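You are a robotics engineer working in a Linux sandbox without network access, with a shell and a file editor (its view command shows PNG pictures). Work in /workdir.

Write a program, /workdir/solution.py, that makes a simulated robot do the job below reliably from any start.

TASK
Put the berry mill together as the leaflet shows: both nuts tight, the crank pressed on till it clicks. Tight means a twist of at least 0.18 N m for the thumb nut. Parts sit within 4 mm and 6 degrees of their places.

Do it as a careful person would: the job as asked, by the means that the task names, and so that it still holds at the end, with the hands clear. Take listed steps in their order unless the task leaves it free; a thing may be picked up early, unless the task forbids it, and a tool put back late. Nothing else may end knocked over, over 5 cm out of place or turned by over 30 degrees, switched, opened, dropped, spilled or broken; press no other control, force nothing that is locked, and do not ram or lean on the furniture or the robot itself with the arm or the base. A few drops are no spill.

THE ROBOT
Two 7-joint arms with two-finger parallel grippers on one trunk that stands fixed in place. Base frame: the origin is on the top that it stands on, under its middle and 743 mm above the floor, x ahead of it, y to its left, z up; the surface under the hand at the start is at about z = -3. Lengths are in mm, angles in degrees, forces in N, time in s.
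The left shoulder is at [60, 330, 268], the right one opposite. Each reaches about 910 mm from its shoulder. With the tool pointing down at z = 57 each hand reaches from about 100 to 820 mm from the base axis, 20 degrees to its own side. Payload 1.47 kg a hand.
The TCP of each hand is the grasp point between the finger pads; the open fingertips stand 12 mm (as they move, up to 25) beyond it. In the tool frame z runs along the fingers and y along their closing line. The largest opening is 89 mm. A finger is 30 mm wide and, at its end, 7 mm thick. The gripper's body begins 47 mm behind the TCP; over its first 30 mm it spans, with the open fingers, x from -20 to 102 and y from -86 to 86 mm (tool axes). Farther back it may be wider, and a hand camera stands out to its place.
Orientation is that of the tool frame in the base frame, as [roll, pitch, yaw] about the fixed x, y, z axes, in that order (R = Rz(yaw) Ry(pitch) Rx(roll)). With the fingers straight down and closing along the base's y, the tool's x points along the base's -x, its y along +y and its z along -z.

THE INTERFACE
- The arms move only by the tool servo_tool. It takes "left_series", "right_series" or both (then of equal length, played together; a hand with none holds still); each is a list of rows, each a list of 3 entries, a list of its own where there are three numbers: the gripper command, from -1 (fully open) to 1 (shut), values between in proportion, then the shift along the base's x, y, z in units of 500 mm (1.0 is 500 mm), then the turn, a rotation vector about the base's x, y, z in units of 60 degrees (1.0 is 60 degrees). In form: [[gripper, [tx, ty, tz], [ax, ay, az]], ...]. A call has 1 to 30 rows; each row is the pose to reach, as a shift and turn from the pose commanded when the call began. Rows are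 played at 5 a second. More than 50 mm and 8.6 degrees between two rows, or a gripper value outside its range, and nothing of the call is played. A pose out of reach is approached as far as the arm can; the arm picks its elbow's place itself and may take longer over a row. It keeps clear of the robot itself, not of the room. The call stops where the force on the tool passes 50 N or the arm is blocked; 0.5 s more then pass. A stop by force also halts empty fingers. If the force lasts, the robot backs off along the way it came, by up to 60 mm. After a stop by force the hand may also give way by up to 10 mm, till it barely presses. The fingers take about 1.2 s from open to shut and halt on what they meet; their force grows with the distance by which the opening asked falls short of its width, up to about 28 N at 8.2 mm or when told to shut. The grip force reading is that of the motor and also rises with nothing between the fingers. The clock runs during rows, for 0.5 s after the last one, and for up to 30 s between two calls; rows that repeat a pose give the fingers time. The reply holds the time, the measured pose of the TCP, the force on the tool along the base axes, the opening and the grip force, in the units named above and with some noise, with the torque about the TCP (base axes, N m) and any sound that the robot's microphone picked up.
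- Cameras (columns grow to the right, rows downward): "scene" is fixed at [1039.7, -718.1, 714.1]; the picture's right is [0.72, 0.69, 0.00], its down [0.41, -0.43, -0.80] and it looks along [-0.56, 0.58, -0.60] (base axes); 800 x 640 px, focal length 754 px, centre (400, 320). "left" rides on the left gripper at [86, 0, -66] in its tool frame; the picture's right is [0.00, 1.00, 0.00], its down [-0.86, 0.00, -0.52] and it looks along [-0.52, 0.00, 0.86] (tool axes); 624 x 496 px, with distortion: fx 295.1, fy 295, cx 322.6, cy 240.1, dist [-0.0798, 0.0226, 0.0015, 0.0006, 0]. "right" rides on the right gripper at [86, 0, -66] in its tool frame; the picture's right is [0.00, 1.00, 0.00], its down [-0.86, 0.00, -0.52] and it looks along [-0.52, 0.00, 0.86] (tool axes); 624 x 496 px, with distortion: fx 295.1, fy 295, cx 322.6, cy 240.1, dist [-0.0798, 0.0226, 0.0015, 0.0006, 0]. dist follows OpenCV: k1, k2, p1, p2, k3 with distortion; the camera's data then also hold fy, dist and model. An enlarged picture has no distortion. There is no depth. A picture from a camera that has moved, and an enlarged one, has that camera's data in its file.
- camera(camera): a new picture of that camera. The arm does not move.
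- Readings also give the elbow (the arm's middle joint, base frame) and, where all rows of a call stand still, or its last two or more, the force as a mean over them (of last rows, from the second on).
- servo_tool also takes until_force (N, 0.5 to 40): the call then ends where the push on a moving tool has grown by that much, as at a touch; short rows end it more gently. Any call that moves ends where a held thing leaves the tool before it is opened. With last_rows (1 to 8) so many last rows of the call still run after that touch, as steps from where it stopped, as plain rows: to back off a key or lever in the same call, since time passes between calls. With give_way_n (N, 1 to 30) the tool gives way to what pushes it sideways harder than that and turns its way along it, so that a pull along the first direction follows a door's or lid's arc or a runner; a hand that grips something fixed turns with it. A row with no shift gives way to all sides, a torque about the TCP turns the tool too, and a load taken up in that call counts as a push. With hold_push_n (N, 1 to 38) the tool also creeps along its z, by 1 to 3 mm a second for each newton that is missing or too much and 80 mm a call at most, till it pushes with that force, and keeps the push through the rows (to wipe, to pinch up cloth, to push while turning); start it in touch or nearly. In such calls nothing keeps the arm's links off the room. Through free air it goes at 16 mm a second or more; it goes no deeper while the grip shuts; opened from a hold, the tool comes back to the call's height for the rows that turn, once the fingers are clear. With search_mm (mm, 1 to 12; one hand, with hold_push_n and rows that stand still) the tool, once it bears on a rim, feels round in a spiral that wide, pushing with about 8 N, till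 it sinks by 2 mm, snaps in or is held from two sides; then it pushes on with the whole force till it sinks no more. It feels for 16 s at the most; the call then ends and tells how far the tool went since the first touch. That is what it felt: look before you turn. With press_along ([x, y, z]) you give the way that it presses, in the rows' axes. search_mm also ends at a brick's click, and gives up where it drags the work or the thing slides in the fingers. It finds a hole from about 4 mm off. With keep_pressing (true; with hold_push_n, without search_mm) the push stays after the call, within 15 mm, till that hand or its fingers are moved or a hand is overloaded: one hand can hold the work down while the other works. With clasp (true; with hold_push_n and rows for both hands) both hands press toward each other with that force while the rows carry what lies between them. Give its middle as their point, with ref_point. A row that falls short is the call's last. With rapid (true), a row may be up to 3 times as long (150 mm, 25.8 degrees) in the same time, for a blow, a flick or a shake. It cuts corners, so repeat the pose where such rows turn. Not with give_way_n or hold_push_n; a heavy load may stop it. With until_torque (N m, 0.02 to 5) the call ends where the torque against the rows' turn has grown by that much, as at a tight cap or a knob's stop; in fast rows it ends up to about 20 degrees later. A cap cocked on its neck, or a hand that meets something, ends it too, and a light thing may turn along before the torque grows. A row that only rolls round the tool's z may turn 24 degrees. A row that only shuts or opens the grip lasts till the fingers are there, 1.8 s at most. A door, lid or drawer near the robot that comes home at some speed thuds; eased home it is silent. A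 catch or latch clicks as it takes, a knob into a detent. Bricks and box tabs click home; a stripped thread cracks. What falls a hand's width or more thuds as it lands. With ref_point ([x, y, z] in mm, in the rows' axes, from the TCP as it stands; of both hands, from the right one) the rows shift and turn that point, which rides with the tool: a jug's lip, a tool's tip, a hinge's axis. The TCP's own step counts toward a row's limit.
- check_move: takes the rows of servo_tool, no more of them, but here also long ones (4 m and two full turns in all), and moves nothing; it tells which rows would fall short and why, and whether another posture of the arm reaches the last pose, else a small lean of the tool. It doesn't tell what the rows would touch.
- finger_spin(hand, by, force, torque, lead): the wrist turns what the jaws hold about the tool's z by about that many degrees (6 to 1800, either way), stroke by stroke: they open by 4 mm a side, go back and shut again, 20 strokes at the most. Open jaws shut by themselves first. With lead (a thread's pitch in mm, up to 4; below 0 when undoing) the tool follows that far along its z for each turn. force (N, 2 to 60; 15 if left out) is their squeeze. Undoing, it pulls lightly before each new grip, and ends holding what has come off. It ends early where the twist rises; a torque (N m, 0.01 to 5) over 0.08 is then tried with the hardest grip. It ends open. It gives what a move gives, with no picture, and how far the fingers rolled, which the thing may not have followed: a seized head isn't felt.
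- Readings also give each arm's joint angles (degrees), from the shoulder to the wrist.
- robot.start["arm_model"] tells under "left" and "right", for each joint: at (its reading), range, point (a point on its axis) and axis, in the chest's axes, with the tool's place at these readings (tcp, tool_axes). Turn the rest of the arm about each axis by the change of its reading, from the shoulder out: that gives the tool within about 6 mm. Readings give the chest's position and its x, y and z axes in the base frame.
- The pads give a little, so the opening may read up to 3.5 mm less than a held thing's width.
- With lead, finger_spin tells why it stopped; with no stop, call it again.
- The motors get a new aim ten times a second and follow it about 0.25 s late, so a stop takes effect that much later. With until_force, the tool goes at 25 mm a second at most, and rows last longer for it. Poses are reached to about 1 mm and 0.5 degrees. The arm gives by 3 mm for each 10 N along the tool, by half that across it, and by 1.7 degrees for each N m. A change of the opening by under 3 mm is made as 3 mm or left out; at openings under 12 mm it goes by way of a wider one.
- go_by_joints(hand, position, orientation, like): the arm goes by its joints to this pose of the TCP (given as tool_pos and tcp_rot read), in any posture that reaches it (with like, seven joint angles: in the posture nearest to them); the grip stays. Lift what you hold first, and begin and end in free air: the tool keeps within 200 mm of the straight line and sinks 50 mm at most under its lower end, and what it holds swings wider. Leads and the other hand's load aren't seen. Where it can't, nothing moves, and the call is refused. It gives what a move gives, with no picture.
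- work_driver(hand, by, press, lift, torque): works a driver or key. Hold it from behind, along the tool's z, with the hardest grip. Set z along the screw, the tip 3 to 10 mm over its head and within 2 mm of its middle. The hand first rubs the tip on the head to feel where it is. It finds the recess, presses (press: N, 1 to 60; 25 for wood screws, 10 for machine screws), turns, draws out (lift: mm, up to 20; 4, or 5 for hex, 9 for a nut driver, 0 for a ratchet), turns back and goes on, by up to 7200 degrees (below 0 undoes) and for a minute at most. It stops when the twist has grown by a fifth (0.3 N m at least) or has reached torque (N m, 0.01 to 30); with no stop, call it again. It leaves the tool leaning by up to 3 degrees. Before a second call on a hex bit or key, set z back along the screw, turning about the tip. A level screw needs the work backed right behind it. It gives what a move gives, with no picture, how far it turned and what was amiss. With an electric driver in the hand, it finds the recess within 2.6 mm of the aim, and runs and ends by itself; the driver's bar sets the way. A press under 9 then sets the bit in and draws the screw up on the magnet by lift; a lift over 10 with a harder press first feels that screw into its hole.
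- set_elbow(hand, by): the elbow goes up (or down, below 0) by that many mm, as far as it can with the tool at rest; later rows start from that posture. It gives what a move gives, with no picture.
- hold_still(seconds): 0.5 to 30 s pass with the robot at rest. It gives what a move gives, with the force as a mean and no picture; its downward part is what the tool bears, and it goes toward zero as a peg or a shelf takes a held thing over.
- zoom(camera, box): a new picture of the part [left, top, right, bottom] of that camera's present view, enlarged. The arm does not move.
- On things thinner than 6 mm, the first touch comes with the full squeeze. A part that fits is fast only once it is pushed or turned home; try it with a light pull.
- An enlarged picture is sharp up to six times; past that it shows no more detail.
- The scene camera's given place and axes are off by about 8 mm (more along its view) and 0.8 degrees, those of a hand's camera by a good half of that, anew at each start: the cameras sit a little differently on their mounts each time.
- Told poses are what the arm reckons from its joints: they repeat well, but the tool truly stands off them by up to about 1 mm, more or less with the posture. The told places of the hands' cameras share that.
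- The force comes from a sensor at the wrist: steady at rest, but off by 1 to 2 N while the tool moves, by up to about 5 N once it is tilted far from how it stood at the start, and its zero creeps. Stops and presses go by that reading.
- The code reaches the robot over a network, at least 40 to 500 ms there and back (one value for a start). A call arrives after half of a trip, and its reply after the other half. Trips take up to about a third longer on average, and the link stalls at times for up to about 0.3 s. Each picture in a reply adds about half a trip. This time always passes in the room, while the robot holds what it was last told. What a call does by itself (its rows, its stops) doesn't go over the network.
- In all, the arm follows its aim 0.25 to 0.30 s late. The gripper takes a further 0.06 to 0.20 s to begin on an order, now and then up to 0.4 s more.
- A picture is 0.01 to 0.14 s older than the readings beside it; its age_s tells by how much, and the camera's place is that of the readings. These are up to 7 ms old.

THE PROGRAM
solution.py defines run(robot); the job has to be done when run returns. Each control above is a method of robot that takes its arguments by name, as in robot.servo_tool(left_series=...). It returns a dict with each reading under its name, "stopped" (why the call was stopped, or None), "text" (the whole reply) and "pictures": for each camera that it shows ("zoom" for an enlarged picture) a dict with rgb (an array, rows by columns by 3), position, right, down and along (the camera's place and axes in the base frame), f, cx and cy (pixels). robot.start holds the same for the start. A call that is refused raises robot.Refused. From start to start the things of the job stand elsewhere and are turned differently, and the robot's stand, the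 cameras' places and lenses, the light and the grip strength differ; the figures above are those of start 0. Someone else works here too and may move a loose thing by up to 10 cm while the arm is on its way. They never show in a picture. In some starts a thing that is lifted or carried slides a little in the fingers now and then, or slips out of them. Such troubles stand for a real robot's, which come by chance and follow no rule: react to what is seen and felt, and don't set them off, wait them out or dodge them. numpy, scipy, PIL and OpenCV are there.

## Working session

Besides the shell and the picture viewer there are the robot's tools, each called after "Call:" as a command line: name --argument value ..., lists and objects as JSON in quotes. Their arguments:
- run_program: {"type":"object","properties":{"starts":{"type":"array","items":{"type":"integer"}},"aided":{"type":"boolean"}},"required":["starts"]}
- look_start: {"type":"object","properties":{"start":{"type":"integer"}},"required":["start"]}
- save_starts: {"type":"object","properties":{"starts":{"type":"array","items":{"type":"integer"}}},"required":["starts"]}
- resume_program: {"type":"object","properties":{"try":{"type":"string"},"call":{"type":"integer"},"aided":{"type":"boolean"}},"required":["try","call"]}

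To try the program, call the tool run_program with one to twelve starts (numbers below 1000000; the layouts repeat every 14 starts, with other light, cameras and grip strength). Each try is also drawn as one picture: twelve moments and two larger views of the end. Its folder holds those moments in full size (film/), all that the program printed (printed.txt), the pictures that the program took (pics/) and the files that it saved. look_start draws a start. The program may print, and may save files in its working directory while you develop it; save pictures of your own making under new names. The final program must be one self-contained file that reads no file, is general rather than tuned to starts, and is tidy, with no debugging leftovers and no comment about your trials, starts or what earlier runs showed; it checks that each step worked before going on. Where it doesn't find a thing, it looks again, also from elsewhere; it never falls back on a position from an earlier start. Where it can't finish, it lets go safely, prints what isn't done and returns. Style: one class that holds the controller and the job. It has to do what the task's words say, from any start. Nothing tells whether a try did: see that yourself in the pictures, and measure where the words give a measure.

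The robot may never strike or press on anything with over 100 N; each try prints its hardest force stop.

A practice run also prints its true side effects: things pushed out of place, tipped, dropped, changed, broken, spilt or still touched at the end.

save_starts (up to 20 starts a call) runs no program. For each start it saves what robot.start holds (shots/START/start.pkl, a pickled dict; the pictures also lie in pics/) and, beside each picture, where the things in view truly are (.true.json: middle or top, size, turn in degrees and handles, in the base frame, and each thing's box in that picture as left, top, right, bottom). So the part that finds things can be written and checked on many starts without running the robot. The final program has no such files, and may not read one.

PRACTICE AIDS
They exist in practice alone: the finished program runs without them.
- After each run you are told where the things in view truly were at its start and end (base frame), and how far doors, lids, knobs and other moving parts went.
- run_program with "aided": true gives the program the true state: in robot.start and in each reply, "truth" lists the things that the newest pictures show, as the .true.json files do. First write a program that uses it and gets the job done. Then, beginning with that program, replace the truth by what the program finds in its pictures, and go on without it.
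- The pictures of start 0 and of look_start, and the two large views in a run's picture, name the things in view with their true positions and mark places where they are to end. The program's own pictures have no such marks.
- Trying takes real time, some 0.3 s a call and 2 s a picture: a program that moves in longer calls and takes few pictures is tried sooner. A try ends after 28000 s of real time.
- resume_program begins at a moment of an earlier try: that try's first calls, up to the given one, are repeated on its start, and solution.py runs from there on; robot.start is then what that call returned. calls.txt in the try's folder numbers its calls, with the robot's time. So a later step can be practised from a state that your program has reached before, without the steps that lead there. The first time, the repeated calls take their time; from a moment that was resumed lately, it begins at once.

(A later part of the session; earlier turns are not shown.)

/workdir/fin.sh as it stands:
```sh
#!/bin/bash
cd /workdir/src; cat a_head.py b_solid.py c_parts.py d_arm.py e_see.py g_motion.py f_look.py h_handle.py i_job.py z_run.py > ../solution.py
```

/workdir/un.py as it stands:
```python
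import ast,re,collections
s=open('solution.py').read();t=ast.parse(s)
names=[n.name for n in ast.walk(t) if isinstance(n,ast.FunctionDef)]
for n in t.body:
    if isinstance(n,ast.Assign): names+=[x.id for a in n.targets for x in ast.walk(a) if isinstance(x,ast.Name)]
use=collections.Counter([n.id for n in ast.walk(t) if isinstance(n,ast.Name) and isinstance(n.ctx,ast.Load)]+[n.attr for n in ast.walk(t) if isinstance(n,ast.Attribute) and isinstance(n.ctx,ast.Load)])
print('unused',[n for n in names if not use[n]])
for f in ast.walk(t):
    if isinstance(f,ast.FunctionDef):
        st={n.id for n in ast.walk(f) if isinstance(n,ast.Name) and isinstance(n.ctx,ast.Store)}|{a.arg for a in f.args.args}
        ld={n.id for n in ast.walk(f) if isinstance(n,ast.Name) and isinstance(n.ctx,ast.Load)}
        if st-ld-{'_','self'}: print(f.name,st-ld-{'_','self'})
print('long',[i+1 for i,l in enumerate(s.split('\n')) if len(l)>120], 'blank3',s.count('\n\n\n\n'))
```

```bash
cd /workdir && for d in runs/051_*; do echo "== $d"; cut -c1-150 $d/printed.txt | grep -v "^END" | tail -12; grep -h "^END" $d/dev.txt | cut -c1-330; grep -c leant $d/dev.txt; done
```

```text
== runs/051_start2822
END pan[-2,0,1] lon[-2,0,0] sho[-1,-1,0] cap[0,0,1] cap[-1,0,1]y2 hop[0,-1,0] nut[0,0,1] nut[0,0,1] cra[1,0,0]y-1
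0
== runs/051_start2845
END pan[2,0,2]y1 lon[-1,0,1] sho[0,0,1] cap[0,-1,1] cap[0,0,1] hop[0,0,0]y1 nut[0,1,2] nut[0,0,2] cra[1,0,0]y-11
0
== runs/051_start2846
END pan[-1,0,2]y1 lon[-1,0,0] sho[1,-1,0] cap[0,1,0] cap[1,0,0] hop[1,0,-1] nut[0,-1,0] nut[0,0,0] cra[1,0,0]y-2
0
== runs/051_start2847
END pan[-1,-1,2]y-1 lon[-2,-1,0] sho[1,0,0] cap[0,0,0]y-1 cap[0,0,0] hop[-1,-2,0] nut[0,0,2] nut[1,0,2] cra[1,-1,0]y-3
0
== runs/051_start2848
END pan[0,-1,2] lon[-2,-1,0] sho[2,0,0] cap[0,0,0] cap[-1,-1,0] hop[-1,0,-1] nut[0,-1,0] nut[0,0,0] cra[0,-1,0]
0
== runs/051_start2849
END pan[1,-1,2] lon[-2,0,0] sho[0,0,0] cap[0,0,0] cap[1,0,0] hop[1,-1,-1] nut[0,0,1] nut[0,0,1] cra[0,0,0]y-9
0
== runs/051_start2850
END pan[0,0,1] lon[-2,0,0] sho[1,0,0] cap[0,0,1] cap[0,0,1] hop[1,0,0]y-1 nut[0,0,1] nut[-1,0,1] cra[0,1,0]y39
0
== runs/051_start2853
END pan[1,0,3] lon[-2,0,0] sho[1,0,0] cap[1,-1,1] cap[-1,0,1] hop[-1,0,0] nut[-1,0,2] nut[0,0,2] cra[1,0,1]y-3
0
```

View /workdir/runs/051_start2850/film.png

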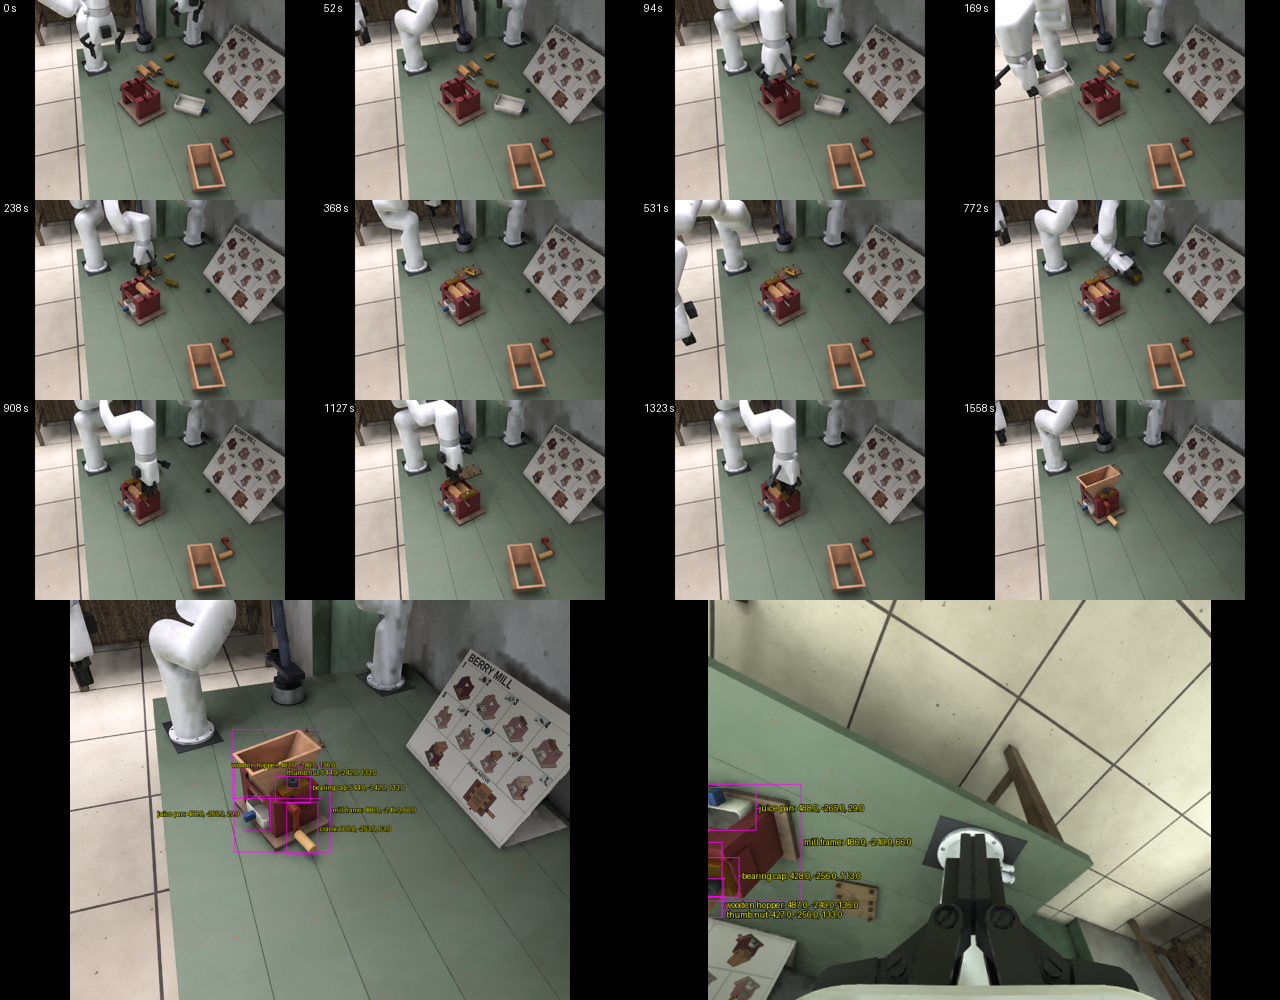

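```bash
cd /workdir && for d in runs/051_*; do echo "== $d"; grep -h "Trouble\|Giving\|put together\|Not done" $d/dev.txt | cut -c1-130; done; cat src/a_head.py | head -60
```

```text
== runs/051_start2822
The mill is put together.
== runs/051_start2845
The mill is put together.
== runs/051_start2846
Trouble: the cap is not where it was.
The mill is put together.
== runs/051_start2847
The mill is put together.
== runs/051_start2848
Trouble: the short roller is not in its seat.
Trouble: the cap has slipped out of the fingers.
Trouble: the nut is not where it was.
Trouble: the nut has slipped out of the fingers.
The mill is put together.
== runs/051_start2849
Trouble: the nut has slipped out of the fingers.
The mill is put together.
== runs/051_start2850
Trouble: the cap has slipped out of the fingers.
Trouble: the cap is not to be seen.
Trouble: the cap is not where it was.
Trouble: the cap has slipped out of the fingers.
The mill is put together.
== runs/051_start2853
The mill is put together.
"""Puts the berry mill together in the leaflet's order: pan, rollers, caps, nuts, hopper, crank.

The things are found by fitting models of them to the hand cameras' pictures. Grips and postures are chosen so that
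the arms keep clear of the room. Each part is led into its seat by sight and touch, and is checked there.

Lengths are in mm, angles in degrees, forces in N. A pose is a 4x4 matrix.
"""
import contextlib
import itertools
from types import SimpleNamespace

import cv2
import numpy as np
from scipy import ndimage, optimize
from scipy.sparse import csgraph
from scipy.spatial.transform import Rotation

HANDS = ("left", "right")
X, Y, Z = np.eye(3)
Record = type("Record", (SimpleNamespace,), {"__eq__": object.__eq__, "__ne__": object.__ne__,
                                             "__hash__": object.__hash__})  # compared by identity


# ------------------------------------------------------------------ poses

def pose(position=(0, 0, 0), rotation=np.eye(3)):
    result = np.eye(4)
    result[:3, :3], result[:3, 3] = rotation, position
    return result


def shift(x=0.0, y=0.0, z=0.0):
    return pose((x, y, z))


def turn(axis, angle):
    return pose(rotation=Rotation.from_rotvec(np.radians(angle) * np.asarray(axis, float)).as_matrix())


def nudge(step):
    """The pose given by a shift and a rotation vector, six numbers."""
    return pose(step[:3], Rotation.from_rotvec(step[3:], degrees=True).as_matrix())


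def inverse(p):
    return pose(-p[:3, :3].T @ p[:3, 3], p[:3, :3].T)


def apply(p, points):
    return np.asarray(points, float) @ p[:3, :3].T + p[:3, 3]


def unit(v):
    return v / np.maximum(np.linalg.norm(v, axis=-1, keepdims=True), 1e-9)


def bearing(v):
    return float(np.degrees(np.arctan2(v[1], v[0])))
```

```bash
cd /workdir && cat src/h_handle.py
```

```text
    # ---------------------------------------------------------- planning
    # A way is a chain of tool poses with an opening and a cost; a way that works also has a hand and postures.

    def sized(self, p):
        """A pose given in the parts' nominal sizes, at this mill's scale."""
        return pose(p[:3, 3] * self.scale, p[:3, :3])

    def hold_of(self, grip, twin=0):
        """The tool's pose in the part's frame for a grip."""
        back = fingertip(grip.width * self.scale) * grip.rotation[:, 2]
        return turn(Z, twin) @ pose(grip.tips * self.scale - back, grip.rotation)

    def grip_in_use(self, thing):
        """The grip as the part now lies in the fingers."""
        tips = inverse(thing.hold) @ shift(z=fingertip(thing.grip.width * self.scale))
        return Record(rotation=tips[:3, :3], tips=tips[:3, 3] / self.scale, width=thing.grip.width, cost=0.0)

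    def spread(self, grip, play):
        return min(grip.width * self.scale + play, WIDEST)

    def hand_gaps(self, chains, opening, bodies, enough=10.0):
        """The room that the gripper has to spare along each chain."""
        balls = hand_balls(opening)
        gaps = body_gaps(carried(chains.reshape(-1, 4, 4), balls), 1.1 * balls[:, 3] - 0.35, bodies, enough)
        return gaps.reshape(len(chains), -1).min(1)

    def free_ways(self, hand, ways, bodies, least=0.5, partner=None):
        """Those of the ways that the hand can follow with `least` room to spare, the cheapest first."""
        clear = []
        for opening in {way.opening for way in ways}:
            some = [way for way in ways if way.opening == opening]
            chains = np.array([way.chain for way in some])
            stretch = np.linalg.norm(chains[..., :3, 3] - WRIST * chains[..., :3, 2] - shoulder(hand), axis=2).max(1)
            near = np.flatnonzero((stretch < FULL_STRETCH) & (chains[..., 2, 2].max(1) < 0.3))
            for i, room in zip(near, self.hand_gaps(chains[near], opening, bodies, least + 8) if len(near) else ()):
                if room > least:
                    lean, cramp = 1 + chains[i, :, 2, 2].max(), np.clip(150 - chains[i, :, 0, 3].min(), 0, 120)
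                    some[i].cost += (least + 8 - room) / 16 + 2.5 * lean + cramp / 40
                    for barred in self.out_of_reach[hand]:
                        unlike = np.linalg.norm((chains[i] - barred) * (60, 60, 60, 1), axis=(1, 2)).min()
                        some[i].cost += max(4 - unlike / 15, 0)
                    clear.append(some[i])
        if not clear:
            return []
        costs, postures = self.postures(hand, np.array([way.chain for way in clear]), bodies, partner)
        for way, cost, joints in zip(clear, costs, postures):
            way.cost, way.joints, way.hand = way.cost + cost, joints, hand
        return cheapest(way for way in clear if np.isfinite(way.cost))

    def ways_to_take(self, hand, thing, place, grips, without=(), after=()):
        """Ways to the thing at a place and off with it: as the hand came, or out of the frame as the part went in."""
        kind, ways = thing.kind, []
        local = inverse(self.frame.place) @ place
        in_frame = ((np.abs(apply(local, thing.shape.corners)[:, :2] / self.scale) < (97, 72)).all(1).any()
                    and abs(local[2, 3] / self.scale - kind.seats[0][2, 3]) < 25)
        exits = np.subtract(kind.way[-2::-1], kind.way[-1]) @ self.frame.place[:3, :3].T
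        for grip, twin in itertools.product(grips, kind.twins):
            at = place @ self.hold_of(grip, twin)
            cost = grip.cost + 0.7 * thing.tried.count(grip) + 0.3 * self.parked(hand)
            for play, back, extra in ((26, 120, 0.0), (12, 120, 0.7), (12, 80, 2.0)):
                start = moved(at @ shift(z=-back), back * max(0.8 + at[2, 2], 0) * Z)
                chain = [start, at @ shift(z=-60), at @ shift(z=-25), at] + [at @ move for move in after]
                chain += [moved(at, offset) for offset in exits] if in_frame else [moved(at, 20 * Z), start]
                ways.append(Record(thing=thing, grip=grip, chain=np.array(chain),
                                   opening=self.spread(grip, play), cost=cost + extra))
        return self.free_ways(hand, ways, self.bodies(thing, *without) + [(thing.shape, place)])

    def ways_to_put(self, hand, kind, grips, paths, bodies, after=(), least=0.5):
        """Ways to lead a part along one of the paths, each with its `places`, and to let go of it there."""
        ways = []
        for grip, twin in itertools.product(grips, kind.twins):
            hold = self.hold_of(grip, twin)
            for path in paths:
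                chain = path.places @ hold
                chain = np.concatenate([chain, chain[-1] @ np.array([*after, shift(z=-60)])])
                ways.append(Record(path=path, grip=grip, twin=twin, chain=chain, opening=self.spread(grip, 5),
                                   cost=path.cost))
        return self.free_ways(hand, ways, bodies, least)

    def ways_to_fit(self, thing, seats, mill, around, hands=HANDS, grips=None):
        """Ways to set the part into one of the seats; `mill` and `around` are bodies, the frame the first."""
        kind, points, paths = thing.kind, skin(thing.shape), []
        for seat in seats:
            places = np.array([mill[0][1] @ self.sized(shift(*offset) @ seat) for offset in kind.way])
            if body_gaps(carried(places, points), np.zeros(len(points)), around[1:]).min() > 4:
                paths.append(Record(seat=seat, places=places, cost=apart(seat, np.eye(4))[1] / 60))
        return cheapest(way for hand in hands for way in self.ways_to_put(
            hand, kind, grips or kind.grips, paths, mill + around, kind.after, -1.5 if grips else 0.5))

    def ways_to_fit_now(self, thing, seats, without=(), **choice):
        return self.ways_to_fit(thing, seats, solid(self.mill()), self.bodies(thing, *self.mill(), *without), **choice)

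    def ways_to_fetch(self, thing, place, puts):
        """Ways to take the thing at a place with a hand and a grip that suit one of the ways to put it."""
        ways = []
        for hand in HANDS:
            costs = {put.grip: put.cost for put in puts[::-1] if put.hand == hand}
            for way in self.ways_to_take(hand, thing, place, costs):
                way.cost += costs[way.grip]
                ways.append(way)
        return cheapest(ways)

    def flips(self, thing):
        """How often the thing has to be turned over before it lies as it should."""
        return min(thing.kind.faces, key=lambda face: min(
            (thing.place @ turn(Z, twin))[2, :3] @ face[0] for twin in thing.kind.twins))[1]

    def free_spots(self, thing):
        """Spots on the table with room for the thing, out of the work's way; near and roomy ones first."""
        spots = plan_grid((400, 0, self.table + 12), 9, 45.0)
        spots = spots[[inside(self.outline, spot) > thing.shape.radius + 30 for spot in spots]]
        gaps = body_gaps(spots[:, None], [thing.shape.radius], self.bodies(thing)[1:], 70.0)
        wanted = (gaps > 18) & (body_gaps(spots[:, None], [thing.shape.radius], self.keep_clear) > 0)
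        costs = (np.linalg.norm(spots - thing.place[:3, 3], axis=1) / 300 - gaps / 35
                 + np.linalg.norm(spots - (400, 0, 0), axis=1) / 200)
        return spots[wanted][np.argsort(costs[wanted])]

    def ways_to_pinch(self, thing, place):
        return cheapest(way for hand in HANDS for way in self.ways_to_take(hand, thing, place, thing.kind.pinches))

    def ways_to_lay(self, thing, takes, down):
        """Yields ways to lay the thing on its side `down` with one of the takes' grips, each with its `take`."""
        kind, bodies = thing.kind, self.bodies(thing)
        takes = {(take.hand, take.grip): take for take in takes[::-1]}
        handy = sorted(takes.values(), key=lambda take: take.cost - 4 * max(
            self.hold_of(take.grip, twin)[:3, 2] @ down for twin in kind.twins))
        for spot in self.free_spots(thing)[:45]:
            goals = [resting(thing.shape, down, yaw, spot, self.table)
                     for yaw in np.arange(0, 360 / len(kind.twins) if abs(down[2]) == 1 else 360, 30)]
            paths = [Record(goal=goal, places=np.array([moved(goal, lift * Z) for lift in (110, 50, 3)]), cost=0.0)
                     for goal in goals]
            ways = [way for hand in HANDS for way in self.ways_to_put(
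                hand, kind, [take.grip for take in handy if take.hand == hand][:12], paths, bodies)]
            for way in ways:
                way.take = takes[way.hand, way.grip]
                way.cost += way.take.cost
            yield from cheapest({way.path: way for way in cheapest(ways)[::-1]}.values())

    def way_to_lay(self, thing, takes, puts=None, most_flips=2):
        """A way to lay the thing on the table with one of the takes' grips, or None.
        With puts, it has to lie so that it can be turned over further, or picked up for one of them."""
        def leads_on(place, flips):
            if flips:
                return self.way_to_lay(thing, self.ways_to_pinch(thing, place), None, flips - 1)
            return any(fetch.cost < 9 for fetch in self.ways_to_fetch(thing, place, puts))

        for down, flips in sorted(thing.kind.faces, key=lambda face: face[1]):
            ways = self.ways_to_lay(thing, takes, down) if flips <= most_flips else ()
            for way in itertools.islice(ways, 20 if flips else None):
                if not puts or leads_on(way.path.goal, flips):
                    return way
        return None

    def ways_to_press(self, site, bodies, hub=84.0):
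        """Ways for one hand's shut fingers to the crank's hub, each with a `brace` for the other hand opposite."""
        def ways(hand, x, partner):
            side, found = np.sign(x), []
            for lean, tilt in itertools.product((*FAN, 60, -60), (0, 20, 40)):
                at = (site @ self.sized(shift(x, -21, 99.6)) @ turn(X, lean) @ shift(14 * side)
                      @ facing_down(90 + 90 * side, tilt) @ shift(15, 0, (2 if tilt else 9) - fingertip(0)))
                found.append(Record(chain=np.array([at @ shift(z=-90), at]), opening=0.0, cost=tilt / 40))
            return self.free_ways(hand, found, bodies, partner=partner)

        pushes = []
        for hand in HANDS:
            for push in ways(hand, hub + 27, column(other(hand)))[:3]:
                for brace in ways(other(hand), -80, self.figure(hand, push.joints[-1]))[:1]:
                    push.brace, push.cost = brace, max(push.cost, brace.cost)
                    pushes.append(push)
        return cheapest(pushes)

    # ----------------------------------------------- taking and putting

    def follow(self, way, slack):
        """Shifts a way onto its thing as that is seen now; breaks off if it has moved too far for that."""
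        before = way.thing.place
        self.sight(way.hand, way.thing, slack)
        if max(apart(before, way.thing.place)) > 2 * slack:
            raise RuntimeError(f"the {way.thing.kind.name} has been moved")
        way.chain = way.thing.place @ inverse(before) @ way.chain

    def reach_for(self, way):
        """From the start of a way, closes the fingers on its thing."""
        hand, thing = way.hand, way.thing
        self.check_neighbours(hand)
        self.follow(way, 7.0)
        self.way_out[hand] = [way.chain[0]]
        self.glide(hand, way.chain[1])
        self.follow(way, 3.0)
        self.way_out[hand] = [way.chain[1], way.chain[0]]
        stopped = self.glide(hand, way.chain[3], until_force=8)
        if stopped or apart(self.tool(hand), way.chain[3])[0] > 4:
            self.out_of_reach[hand].append(way.chain[3])
            thing.lost = stopped not in (None, FALLS_SHORT)
            raise RuntimeError(f"the open fingers do not get round the {thing.kind.name}")
        self.follow(way, 2.5)
        self.set_grip(hand, 0)
        thing.tried.append(way.grip)
        if not -4.5 < self.width(hand) - way.grip.width * self.scale < 2.5:
            self.set_grip(hand, way.opening)
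            self.miss(thing, "is not between the fingers as it should be")

    def take(self, ways):
        """Picks up a part by one of the ways; returns the hand."""
        way = self.begin(ways)
        hand, thing = way.hand, way.thing
        self.reach_for(way)
        thing.grip, thing.hold = way.grip, inverse(self.hold_of(way.grip))
        self.load[hand], self.way_out[hand] = thing, list(way.chain[4:])
        if self.glide(hand, way.chain[4], until_force=9) not in (None, FALLS_SHORT):
            self.release(hand)
            if thing.kind is NUT and thing.seats:
                self.note_seated(thing)
            raise RuntimeError(f"the {thing.kind.name} is stuck")
        self.withdraw(hand)
        self.check_hold(hand)
        return hand

    def release(self, hand):
        """Opens the fingers as far as there is room and draws them off the part."""
        thing, chain = self.load[hand], np.array([[self.aim[hand], self.aim[hand] @ shift(z=-25)]])
        roomy = [play for play in (16, 10) if self.hand_gaps(chain, self.spread(thing.grip, play), self.bodies()) > 1]
        self.load[hand], self.way_out[hand] = None, [self.aim[hand] @ shift(z=-60)]
        self.set_grip(hand, self.spread(thing.grip, max(roomy, default=5)))
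        self.withdraw(hand)

    def lay(self, way):
        """Sets the held part on the table."""
        hand, thing = self.begin([way]).hand, self.load[way.hand]
        goal = way.path.goal @ turn(Z, way.twin)
        at = goal @ inverse(thing.hold)
        self.way_out[hand] = [way.chain[0]]
        self.glide(hand, moved(at, 60 * Z))
        if not self.touch(hand, moved(at, 8 * Z), force=4):
            self.touch(hand, moved(at, -5 * Z), speed=12)
        self.release(hand)
        thing.place = goal
        self.sight(hand, thing, 6.0)

    def set_down(self, hand):
        """Frees a hand of what it holds."""
        thing = self.load[hand]
        self.feel_hold(hand)
        way = self.way_to_lay(thing, [Record(hand=hand, grip=self.grip_in_use(thing), cost=0.0),
                                      Record(hand=hand, grip=thing.grip, cost=5.0)])
        if way is None:
            raise RuntimeError(f"there is no place to set the {thing.kind.name} down")
        self.lay(way)

    def lower(self, hand):
        """Where no better way is left: lowers what the hand holds till it rests on something, and lets go."""
        if self.load[hand]:
            self.touch(hand, moved(self.aim[hand], (self.table - self.aim[hand][2, 3]) * Z), force=4)
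            self.release(hand)

    def relay(self, thing, puts=None):
        """Lays a loose thing in a better place or on a better side; tells whether there is a way to do that."""
        flips, takes = self.flips(thing), self.ways_to_pinch(thing, thing.place)
        for most_flips in range(max(flips - 1, 0), flips + 1):
            way = (puts and self.way_to_lay(thing, takes, puts, most_flips)
                   or self.way_to_lay(thing, takes, None, most_flips))
            if way:
                self.take([way.take])
                self.lay(way)
                return True
        return False

    def pulls_into_the_open(self, thing):
        """Level shifts that the thing is free to make, each with a cost; those toward room and the middle first."""
        middle, points = apply(thing.place, thing.shape.middle), apply(thing.place, skin(thing.shape)) + 2 * Z
        pulls = np.c_[circle(60, sides=16), np.zeros(16)]
        room = np.array([body_gaps(points + share * pulls[:, None], np.zeros(len(points)), self.bodies(thing)[1:], 60.0)
                         for share in (0, 0.15, 0.4, 0.7, 1)])
        costs = np.linalg.norm(middle + pulls - (400, 0, 0), axis=1) / 40 - room[-1] / 10
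        return [(pulls[i], costs[i]) for i in np.argsort(costs)
                if room[:, i].min() > min(room[0, i], 0) - 1 and inside(self.outline, middle + pulls[i]) > 40]

    def draw_out(self, thing):
        """Draws a thing that the fingers cannot get round toward the open, with their tips on its top."""
        eye = apply(thing.place, thing.shape.middle) + 2000 * Z
        rays = plan_grid((0, 0, -2000), 3, thing.shape.radius / 6)
        depth, normals, _, _ = cast(solid([thing]), eye, rays)
        tops = sorted((eye + depth[:, None] * rays)[normals[:, 2] > 0.9],
                      key=lambda top: np.linalg.norm((top - eye)[:2]) - 2 * top[2])
        ways, pulls = [], self.pulls_into_the_open(thing)[:4]
        for hand in HANDS:
            options = []
            for top, heading, tilt, (pull, cost) in itertools.product(tops[:2], range(0, 360, 30), (0, 20, 40), pulls):
                at = moved(facing_down(heading, tilt) @ shift(-12 * (tilt > 0), 0, -fingertip(0)), top + 4 * Z)
                chain = [moved(at, step) for step in (100 * Z, 20 * Z, 0 * Z, pull, pull + 80 * Z)]
                options.append(Record(chain=np.array(chain), opening=0.0, cost=cost + tilt / 10, pull=pull))
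            ways += self.free_ways(hand, options, self.bodies())
        way = self.begin(cheapest(ways))
        self.way_out[way.hand] = [way.chain[0]]
        self.glide(way.hand, way.chain[1])
        if self.touch(way.hand, moved(way.chain[2], -12 * Z), speed=12):
            self.glide(way.hand, moved(self.aim[way.hand], way.pull), speed=25, hold_push_n=8, press_along=[0, 0, -1])
            self.way_out[way.hand] = [moved(self.aim[way.hand], 80 * Z)]
        self.withdraw(way.hand)
```

```bash
cd /workdir && cat sh.sh; ./sh.sh 051_start2848 "short roller is not in its seat" 1 28 14 170
```

```text
#!/bin/bash
# sh.sh RUN_startS PATTERN NTH BEFORE AFTER : short log excerpt
f=runs/$1/dev.txt; n=$(grep -n "$2" $f | sed -n "${3}p" | cut -d: -f1)
sed -n "$((n-$4)),$((n+$5))p" $f | sed -E "s/ q \[[^]]*\]//; s/sup \[[^]]*\] //; s/\{'until_f': ([0-9.]+)\}/uf\1/; s/stopped in row [0-9]+ \([a-z ]+\): //; s/, /,/g" | cut -c1-${6:-130}
neigh #20 [0.95,0.97,0.89,0.88,0.87]
sight #21 short roller ok moved 0.7 0.4 agr [0.96 1.  ] err [-0.1  0.7 -0.1] yaw -1.0 tilt 90
 . 116 servo   l [292.3,522.0,91.5] F [0.0,-0.3,0.1] w 63.2  
sight #22 short roller ok moved 0.1 0.2 agr [0.93 1.  ] err [-0.   0.7 -0.1] yaw -1.2 tilt 90
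 . 118 servo uf8  l [288.3,506.7,33.4] F [0.2,-0.1,0.5] w 63.2  
sight #23 short roller ok moved 0.6 0.7 agr [0.71 1.  ] err [-0.4  0.3  0. ] yaw -0.5 tilt 90
 . 120 servo   l [288.4,506.8,33.6] F [0.0,-0.2,0.6] w 37.2  
 . 121 servo uf9  l [288.0,506.5,53.4] F [0.0,-0.3,-1.5] w 37.2  
 . 122 servo   l [295.1,536.4,149.8] F [0.6,-0.5,-1.6] w 37.2  
check_hold #24 short roller ok moved 1.3 0.6 agr [0.86 1.  ] err [-0.1 -0.3 -0.1] yaw 1.0 tilt 90
 . 124 go_by   l [329.0,325.3,195.1] F [0.3,-0.2,-1.3] w 36.8  
 . 125 go_by   l [323.7,227.9,188.7] F [0.1,-0.1,-1.4] w 36.8  
begin left cost 0.2 open 42 z [-0.25  0.01 -0.97]
sight #25 frame ok moved 0.3 0.1 agr [0.89 0.6 ] err [-0.1  0.4 -1. ] yaw -0.3 tilt 0
check_hold #26 short roller ok moved 2.2 2.1 agr [0.85 1.  ] err [ 1.5 -0.   1.1] yaw -27.4 tilt 86
 . 128 servo   l [320.8,227.5,148.3] F [-0.1,-0.4,-1.6] w 36.8  
sight #27 frame ok moved 0.4 0.1 agr [0.88 0.66] err [-0.2  0.6 -0.9] yaw -0.3 tilt 0
check_hold #28 short roller ok moved 1.0 0.8 agr [0.83 1.  ] err [ 0.2 -0.2  0.5] yaw -16.7 tilt 88
 . 131 servo uf4  l [321.6,228.2,148.5] F [-0.1,-0.2,-1.5] w 36.8  
 . 132 servo uf3.0  l [321.9,228.1,118.9] F [0.6,-0.2,-1.1] w 36.8  
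 . 133 servo   l [321.9,228.1,118.9] F [0.5,0.0,0.6] w 47.2  
 . 134 servo   l [334.3,227.7,177.9] F [0.2,0.0,0.5] w 47.2  
seatview #29 lost False [-5.7  0.2 13.3 -1.4 -4.5 -0.6]
 . 136 go_by   l [338.9,191.7,209.0] F [-0.2,-0.1,0.5] w 47.2  
seatview #30 lost False [-1.6  1.1  9.9 -5.6 -7.5 -0.3]
 . 138 go_by   l [296.5,192.1,209.0] F [0.2,0.0,0.3] w 47.2  
seatview #31 lost False [ 0.5  0.9  9.6  9.  -4.7 -0.4]
check_seat short roller FAIL off [ 0.5  0.9  9.6  9.  -4.7 -0.4] err [-0.6 -0.5  1.1] yaw -37.1 tilt 83
Trouble: the short roller is not in its seat.
 . 140 servo   l [296.3,192.2,209.1] F [-0.2,0.1,0.2] w 63.2  
 . 141 go_by   l [329.8,247.9,233.7] F [0.1,0.1,0.0] w 63.2  
begin left cost 0.9 open 63 z [-0.09 -0.15 -0.98]
neigh #32 [0.94,0.89,0.92,0.96,0.91,0.94]
sight #33 short roller ok moved 1.2 0.2 agr [0.91 0.96] err [ 0.5 -0.1  1.3] yaw -36.9 tilt 83
 . 144 servo   l [326.2,239.7,175.4] F [0.0,-0.2,-0.1] w 63.2  
sight #34 short roller ok moved 0.6 0.3 agr [0.9  0.92] err [ 1.  -0.1  1.5] yaw -36.6 tilt 83
 . 146 servo uf8  l [320.6,230.7,116.3] F [0.1,-0.2,0.2] w 63.2  
sight #35 short roller ok moved 1.1 0.1 agr [0.69 0.83] err [ 2.1 -0.1  1.6] yaw -36.7 tilt 83
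 . 148 servo   l [320.7,230.9,116.6] F [0.1,-0.1,0.1] w 37.6  
 . 149 servo uf9  l [321.9,230.4,146.4] F [0.3,0.2,-1.6] w 37.6  
 . 150 servo   l [322.6,230.5,186.9] F [0.1,-0.3,-1.5] w 37.6  
check_hold #36 short roller ok moved 0.5 0.5 agr [0.91 1.  ] err [ 0.9 -0.1  0.7] yaw -35.4 tilt 83
 . 152 go_by   l [318.2,227.8,190.6] F [0.2,-0.3,-1.3] w 37.6  
```

```bash
cd /workdir && export OMP_NUM_THREADS=1 OPENBLAS_NUM_THREADS=1 && ./fin.sh && python un.py && python -c "import solution" && cp solution.py final_v3.py && rm -rf src_ctx12 && cp -r src src_ctx12 && wc solution.py && grep -n "truth\|open(\|pickle\|import os\|time\.sleep" solution.py; grep -n "#" solution.py | cut -c1-150; grep -n "^class \|print(" solution.py
```

```text
unused ['run', '__init__']
long [] blank3 0
  2368  15357 128099 solution.py
2025:    def pulls_into_the_open(self, thing):
2042:        ways, pulls = [], self.pulls_into_the_open(thing)[:4]
21:                                             "__hash__": object.__hash__})  # compared by identity
24:# ------------------------------------------------------------------ poses
87:# ----------------------------------------------------------------- solids
206:# ------------------------------------------------------------------ parts
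207:# Sizes are those of a mill with a 200 mm base; the common scale is measured at run time.
208:# The frame's x runs along the shafts toward the crank, and the pan enters from its -y.
373:PRINTED = {44: (-107, 85), 120: (-154, -51, 51, 154), 196: (-154, -51, 51, 154)}  # its pictures, by height
376:# -------------------------------------------------------------------- arms
381:WRIST, FULL_STRETCH = 247.0, 722.0  # the wrist lies so far behind the TCP, and at most so far from the shoulder
387:# The right arm's links as capsules (link, one end, other end, radius); the left is its mirror image.
609:# ------------------------------------------------------------------ seeing
611:# The stuffs' colours against the table's, as log(R/G), log(B/G), log(brightness): middles, then spreads.
618:SHADE, BOUNCE = (0, 0, -0.8), (0, -0.25, -1.2)  # what shade does to a colour, and light that comes off the table
620:GRIPPER_EDGE = 0.75  # the slope below a hand camera's axis from which on it sees only the gripper's body
621:FINE = 2000  # pictures are kept as whole numbers, in so many steps to the unit
1029:# -------------------------------------------------------------------- job
1036:HARDEST = 5.5  # the cost of a step beyond which the frame is better moved
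1037:NUT_TORQUE = 0.3  # N m, well over the 0.18 that counts as tight
1040:STEEP_DIPS, LOW_DIPS = (70, 55, 40), (55, 70, 40)  # angles below level to look at, the liked one first
1041:SURE, FAIRLY_SURE, STILL_THERE = 0.55, 0.4, 0.3  # how well edges and colours have to suit a thing
1074:    # ---------------------------------------------------------- readings
1122:    # -------------------------------------------------- what is in the way
1193:    # ------------------------------------------------------------ moving
1331:    # ----------------------------------------------------------- looking
1417:    # ---------------------------------------------------------- the room
1453:    # ------------------------------------------------------- calibrating
1532:    # ------------------------------------------------------ finding things
1689:    # --------------------------------------------------- keeping track
1758:    # ---------------------------------------------------------- planning
1759:    # A way is a chain of tool poses with an opening and a cost; a way that works also has a hand and postures.
1929:    # ----------------------------------------------- taking and putting
2058:    # ------------------------------------------------ a site for the frame
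2154:    # ---------------------------------------------------------- the steps
2318:    # ------------------------------------------------------ the whole job
1053:class MillBuilder:
2336:                print(f"Trouble: {mishap}.")
2361:            print(f"Giving up: {trouble}.")
2364:            print("Not done: " + ", ".join(to_do) + "." if to_do else "The mill is put together.")
```

Call:
run_program --starts '[3010,3011,3012,3013,3014,3015,3016]'

```text
start 3010: the program ran to its end; ended at 1112 s after 441 calls; force stops 0; side effects: none; picture: runs/052_start3010/film.png
truly, at the start (base frame, mm): mill frame middle [406.0, 66.0, 64.0], turned -68.0 degrees; juice pan middle [608.0, -76.0, 14.0], turned 23.0 degrees; long-shafted roller middle [179.0, -105.0, 22.0], turned -105.0 degrees; short-shafted roller middle [183.0, -36.0, 22.0], turned -105.0 degrees; bearing cap middle [406.0, -130.0, 10.0], turned 32.0 degrees; bearing cap middle [146.0, 101.0, 10.0], turned -63.0 degrees; wooden hopper middle [829.0, -193.0, 39.0], turned -172.0 degrees; thumb nut middle [47.0, 246.0, 5.0], turned -119.0 degrees; thumb nut middle [201.0, 201.0, 5.0], turned 113.0 degrees; crank middle [664.0, 87.0, 8.0], turned -1.0 degrees; leaflet middle [368.0, 331.0, 130.0], turned -4.0 degrees; roller cradle middle [174.0, -70.0, 7.0], turned -15.0 degrees
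truly, at the end (base frame, mm): mill frame middle [406.0, 66.0, 64.0], turned -68.0 degrees; juice pan middle [390.0, 60.0, 28.0], turned -68.0 degrees; long-shafted roller middle [392.0, 47.0, 91.0], turned -158.0 degrees; short-shafted roller middle [424.0, 74.0, 91.0], turned 22.0 degrees; bearing cap middle [384.0, 119.0, 110.0], turned 112.0 degrees; bearing cap middle [427.0, 13.0, 110.0], turned -68.0 degrees; wooden hopper middle [406.0, 67.0, 133.0], turned -67.0 degrees; thumb nut middle [428.0, 12.0, 131.0], turned 131.0 degrees; thumb nut middle [384.0, 120.0, 131.0], turned 129.0 degrees; crank middle [431.0, -51.0, 61.0], turned 24.0 degrees
The mill is put together.

start 3011: the program ran to its end; ended at 1160 s after 563 calls; force stops 0; side effects: none; picture: runs/052_start3011/film.png
truly, at the start (base frame, mm): mill frame middle [244.0, 314.0, 67.0], turned -94.0 degrees; juice pan middle [155.0, 69.0, 16.0], turned -151.0 degrees; long-shafted roller middle [355.0, 517.0, 25.0], turned -163.0 degrees; short-shafted roller middle [417.0, 551.0, 25.0], turned -163.0 degrees; bearing cap middle [401.0, 161.0, 13.0], turned 166.0 degrees; wooden hopper middle [286.0, -164.0, 42.0], turned 142.0 degrees; thumb nut middle [515.0, 546.0, 7.0], turned -178.0 degrees; thumb nut middle [399.0, 259.0, 7.0], turned 128.0 degrees; crank middle [546.0, 14.0, 10.0], turned -108.0 degrees; roller cradle middle [382.0, 540.0, 9.0], turned -73.0 degrees; leaflet middle [636.0, 297.0, 125.0], turned -89.0 degrees
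truly, at the end (base frame, mm): mill frame middle [330.0, 334.0, 67.0], turned -144.0 degrees; juice pan middle [320.0, 347.0, 30.0], turned -144.0 degrees; long-shafted roller middle [308.0, 343.0, 94.0], turned 126.0 degrees; short-shafted roller middle [342.0, 318.0, 94.0], turned 126.0 degrees; bearing cap middle [378.0, 369.0, 114.0], turned -144.0 degrees; bearing cap middle [283.0, 300.0, 114.0], turned 36.0 degrees; wooden hopper middle [330.0, 335.0, 137.0], turned -144.0 degrees; thumb nut middle [282.0, 299.0, 134.0], turned -102.0 degrees; thumb nut middle [378.0, 369.0, 134.0], turned 30.0 degrees; crank middle [223.0, 279.0, 64.0], turned -51.0 degrees; roller cradle middle [382.0, 540.0, 9.0], turned -73.0 degrees
Trouble: the cap has slipped out of the fingers.
Trouble: the cap has slipped out of the fingers.
The mill is put together.

start 3012: the program ran to its end; ended at 1101 s after 446 calls; force stops 0; side effects: none; picture: runs/052_start3012/film.png
truly, at the start (base frame, mm): mill frame middle [482.0, -92.0, 63.0], turned 94.0 degrees; juice pan middle [342.0, 125.0, 10.0], turned -15.0 degrees; long-shafted roller middle [755.0, 60.0, 19.0], turned 53.0 degrees; short-shafted roller middle [723.0, -6.0, 19.0], turned 53.0 degrees; bearing cap middle [668.0, -223.0, 6.0], turned 8.0 degrees; bearing cap middle [749.0, -132.0, 6.0], turned 136.0 degrees; wooden hopper middle [136.0, 7.0, 37.0], turned 175.0 degrees; thumb nut middle [649.0, -309.0, 1.0], turned 115.0 degrees; thumb nut middle [676.0, -134.0, 1.0], turned 77.0 degrees; crank middle [270.0, -92.0, 4.0], turned 169.0 degrees; leaflet middle [535.0, -443.0, 118.0], turned 175.0 degrees
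truly, at the end (base frame, mm): mill frame middle [482.0, -92.0, 63.0], turned 94.0 degrees; juice pan middle [500.0, -90.0, 25.0], turned 94.0 degrees; long-shafted roller middle [502.0, -77.0, 92.0], turned 5.0 degrees; short-shafted roller middle [461.0, -94.0, 92.0], turned 4.0 degrees; bearing cap middle [487.0, -153.0, 112.0], turned -86.0 degrees; bearing cap middle [478.0, -29.0, 112.0], turned 94.0 degrees; wooden hopper middle [483.0, -92.0, 137.0], turned 94.0 degrees; thumb nut middle [478.0, -30.0, 134.0], turned -42.0 degrees; thumb nut middle [487.0, -153.0, 134.0], turned -161.0 degrees; crank middle [493.0, 34.0, 60.0], turned 3.0 degrees
Trouble: the nut has slipped out of the fingers.
The mill is put together.

start 3013: the program ran to its end; ended at 1047 s after 453 calls; force stops 0; side effects: none; picture: runs/052_start3013/film.png
truly, at the start (base frame, mm): mill frame middle [427.0, 68.0, 59.0], turned 50.0 degrees; juice pan middle [138.0, 161.0, 9.0], turned 24.0 degrees; long-shafted roller middle [545.0, 431.0, 18.0], turned 154.0 degrees; short-shafted roller middle [612.0, 414.0, 18.0], turned 154.0 degrees; bearing cap middle [553.0, 212.0, 5.0], turned 30.0 degrees; bearing cap middle [313.0, 350.0, 5.0], turned -37.0 degrees; wooden hopper middle [95.0, -130.0, 35.0], turned -169.0 degrees; thumb nut middle [571.0, 563.0, 0.0], turned -45.0 degrees; thumb nut middle [689.0, 211.0, 0.0], turned -51.0 degrees; crank middle [229.0, -34.0, 3.0], turned -125.0 degrees; leaflet middle [725.0, 39.0, 118.0], turned -134.0 degrees; roller cradle middle [580.0, 430.0, 2.0], turned -116.0 degrees
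truly, at the end (base frame, mm): mill frame middle [377.0, 109.0, 59.0], turned 46.0 degrees; juice pan middle [389.0, 97.0, 23.0], turned 46.0 degrees; long-shafted roller middle [400.0, 105.0, 87.0], turned -43.0 degrees; short-shafted roller middle [363.0, 124.0, 87.0], turned 136.0 degrees; bearing cap middle [337.0, 67.0, 106.0], turned 46.0 degrees; bearing cap middle [418.0, 151.0, 106.0], turned -134.0 degrees; wooden hopper middle [378.0, 110.0, 129.0], turned -133.0 degrees; thumb nut middle [337.0, 67.0, 127.0], turned -30.0 degrees; thumb nut middle [418.0, 152.0, 127.0], turned -47.0 degrees; crank middle [473.0, 182.0, 56.0], turned -45.0 degrees
The mill is put together.

start 3014: the program ran to its end; ended at 1019 s after 424 calls; force stops 0; side effects: none; picture: runs/052_start3014/film.png
truly, at the start (base frame, mm): mill frame middle [390.0, -177.0, 69.0], turned 30.0 degrees; juice pan middle [418.0, -416.0, 16.0], turned -27.0 degrees; long-shafted roller middle [140.0, -88.0, 25.0], turned -114.0 degrees; short-shafted roller middle [155.0, -17.0, 25.0], turned -114.0 degrees; bearing cap middle [317.0, 168.0, 13.0], turned -113.0 degrees; bearing cap middle [271.0, -2.0, 13.0], turned 38.0 degrees; wooden hopper middle [565.0, -656.0, 43.0], turned -133.0 degrees; thumb nut middle [292.0, 54.0, 7.0], turned -59.0 degrees; thumb nut middle [218.0, 144.0, 7.0], turned -16.0 degrees; crank middle [511.0, -287.0, 10.0], turned -54.0 degrees; roller cradle middle [140.0, -51.0, 9.0], turned -24.0 degrees; leaflet middle [648.0, -6.0, 129.0], turned -45.0 degrees
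truly, at the end (base frame, mm): mill frame middle [390.0, -177.0, 69.0], turned 31.0 degrees; juice pan middle [399.0, -192.0, 31.0], turned 31.0 degrees; long-shafted roller middle [411.0, -188.0, 97.0], turned -60.0 degrees; short-shafted roller middle [379.0, -159.0, 97.0], turned 120.0 degrees; bearing cap middle [442.0, -146.0, 117.0], turned -150.0 degrees; bearing cap middle [338.0, -207.0, 117.0], turned 30.0 degrees; wooden hopper middle [391.0, -177.0, 141.0], turned -150.0 degrees; thumb nut middle [337.0, -208.0, 138.0], turned 45.0 degrees; thumb nut middle [442.0, -146.0, 138.0], turned 15.0 degrees; crank middle [506.0, -132.0, 66.0], turned 121.0 degrees
The mill is put together.

start 3015: the program ran to its end; ended at 1120 s after 498 calls; force stops 0; side effects: none; picture: runs/052_start3015/film.png
truly, at the start (base frame, mm): mill frame middle [481.0, 83.0, 67.0], turned -165.0 degrees; juice pan middle [638.0, -198.0, 14.0], turned 61.0 degrees; long-shafted roller middle [237.0, -124.0, 23.0], turned -78.0 degrees; short-shafted roller middle [207.0, -57.0, 23.0], turned -78.0 degrees; bearing cap middle [474.0, -147.0, 10.0], turned -91.0 degrees; bearing cap middle [211.0, 90.0, 10.0], turned 61.0 degrees; wooden hopper middle [900.0, 121.0, 41.0], turned -137.0 degrees; thumb nut middle [424.0, 221.0, 5.0], turned -57.0 degrees; thumb nut middle [280.0, 162.0, 5.0], turned 53.0 degrees; crank middle [695.0, 223.0, 8.0], turned 5.0 degrees; leaflet middle [411.0, 362.0, 134.0], turned 2.0 degrees; roller cradle middle [215.0, -94.0, 7.0], turned 12.0 degrees
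truly, at the end (base frame, mm): mill frame middle [571.0, 48.0, 67.0], turned -157.0 degrees; juice pan middle [565.0, 65.0, 29.0], turned -157.0 degrees; long-shafted roller middle [551.0, 63.0, 96.0], turned 113.0 degrees; short-shafted roller middle [579.0, 29.0, 96.0], turned -67.0 degrees; bearing cap middle [628.0, 72.0, 116.0], turned -157.0 degrees; bearing cap middle [515.0, 25.0, 116.0], turned 22.0 degrees; wooden hopper middle [572.0, 50.0, 141.0], turned -158.0 degrees; thumb nut middle [628.0, 72.0, 138.0], turned -143.0 degrees; thumb nut middle [514.0, 25.0, 138.0], turned -47.0 degrees; crank middle [448.0, 20.0, 64.0], turned -64.0 degrees
Trouble: the cap has slipped out of the fingers.
The mill is put together.

start 3016: the program ran to its end; ended at 1143 s after 445 calls; force stops 0; side effects: none; picture: runs/052_start3016/film.png
truly, at the start (base frame, mm): mill frame middle [319.0, 249.0, 61.0], turned 177.0 degrees; juice pan middle [176.0, -64.0, 8.0], turned -81.0 degrees; long-shafted roller middle [215.0, 503.0, 17.0], turned 167.0 degrees; short-shafted roller middle [288.0, 501.0, 17.0], turned 167.0 degrees; bearing cap middle [552.0, 439.0, 4.0], turned -122.0 degrees; bearing cap middle [101.0, 147.0, 4.0], turned -169.0 degrees; wooden hopper middle [427.0, -263.0, 35.0], turned 88.0 degrees; thumb nut middle [312.0, 390.0, -1.0], turned -174.0 degrees; thumb nut middle [410.0, 447.0, -1.0], turned 15.0 degrees; crank middle [383.0, -45.0, 1.0], turned -59.0 degrees; leaflet middle [568.0, 132.0, 131.0], turned -87.0 degrees; roller cradle middle [251.0, 509.0, 0.0], turned -103.0 degrees
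truly, at the end (base frame, mm): mill frame middle [320.0, 249.0, 61.0], turned 177.0 degrees; juice pan middle [321.0, 266.0, 23.0], turned 177.0 degrees; long-shafted roller middle [308.0, 270.0, 89.0], turned 87.0 degrees; short-shafted roller middle [318.0, 228.0, 89.0], turned 87.0 degrees; bearing cap middle [381.0, 246.0, 109.0], turned 177.0 degrees; bearing cap middle [258.0, 252.0, 109.0], turned 176.0 degrees; wooden hopper middle [320.0, 249.0, 133.0], turned -3.0 degrees; thumb nut middle [259.0, 252.0, 130.0], turned 158.0 degrees; thumb nut middle [381.0, 245.0, 130.0], turned -20.0 degrees; crank middle [198.0, 276.0, 58.0], turned 86.0 degrees; roller cradle middle [252.0, 509.0, 0.0], turned -103.0 degrees
The mill is put together.
```

```bash
cd /workdir && cat endchk.py | head -30
```

```text
# usage: lines "start: name x y z yaw; ..." on stdin ; frame first
import sys,numpy as np
for line in sys.stdin:
    if not line.strip(): continue
    s,rest=line.split(':');it=[p.split() for p in rest.split(';')]
    f=np.array(it[0][1:],float);a=np.radians(f[3]);R=np.array([[np.cos(a),np.sin(a),0],[-np.sin(a),np.cos(a),0],[0,0,1]])
    print(s,' '.join(f"{p[0]}{np.round(R@(np.array(p[1:4],float)-f[:3])).astype(int).tolist()}".replace(' ','')+(f"y{(float(p[4])-f[3]+45)%90-45:.0f}" if len(p)>4 else '') for p in it[1:]))
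```

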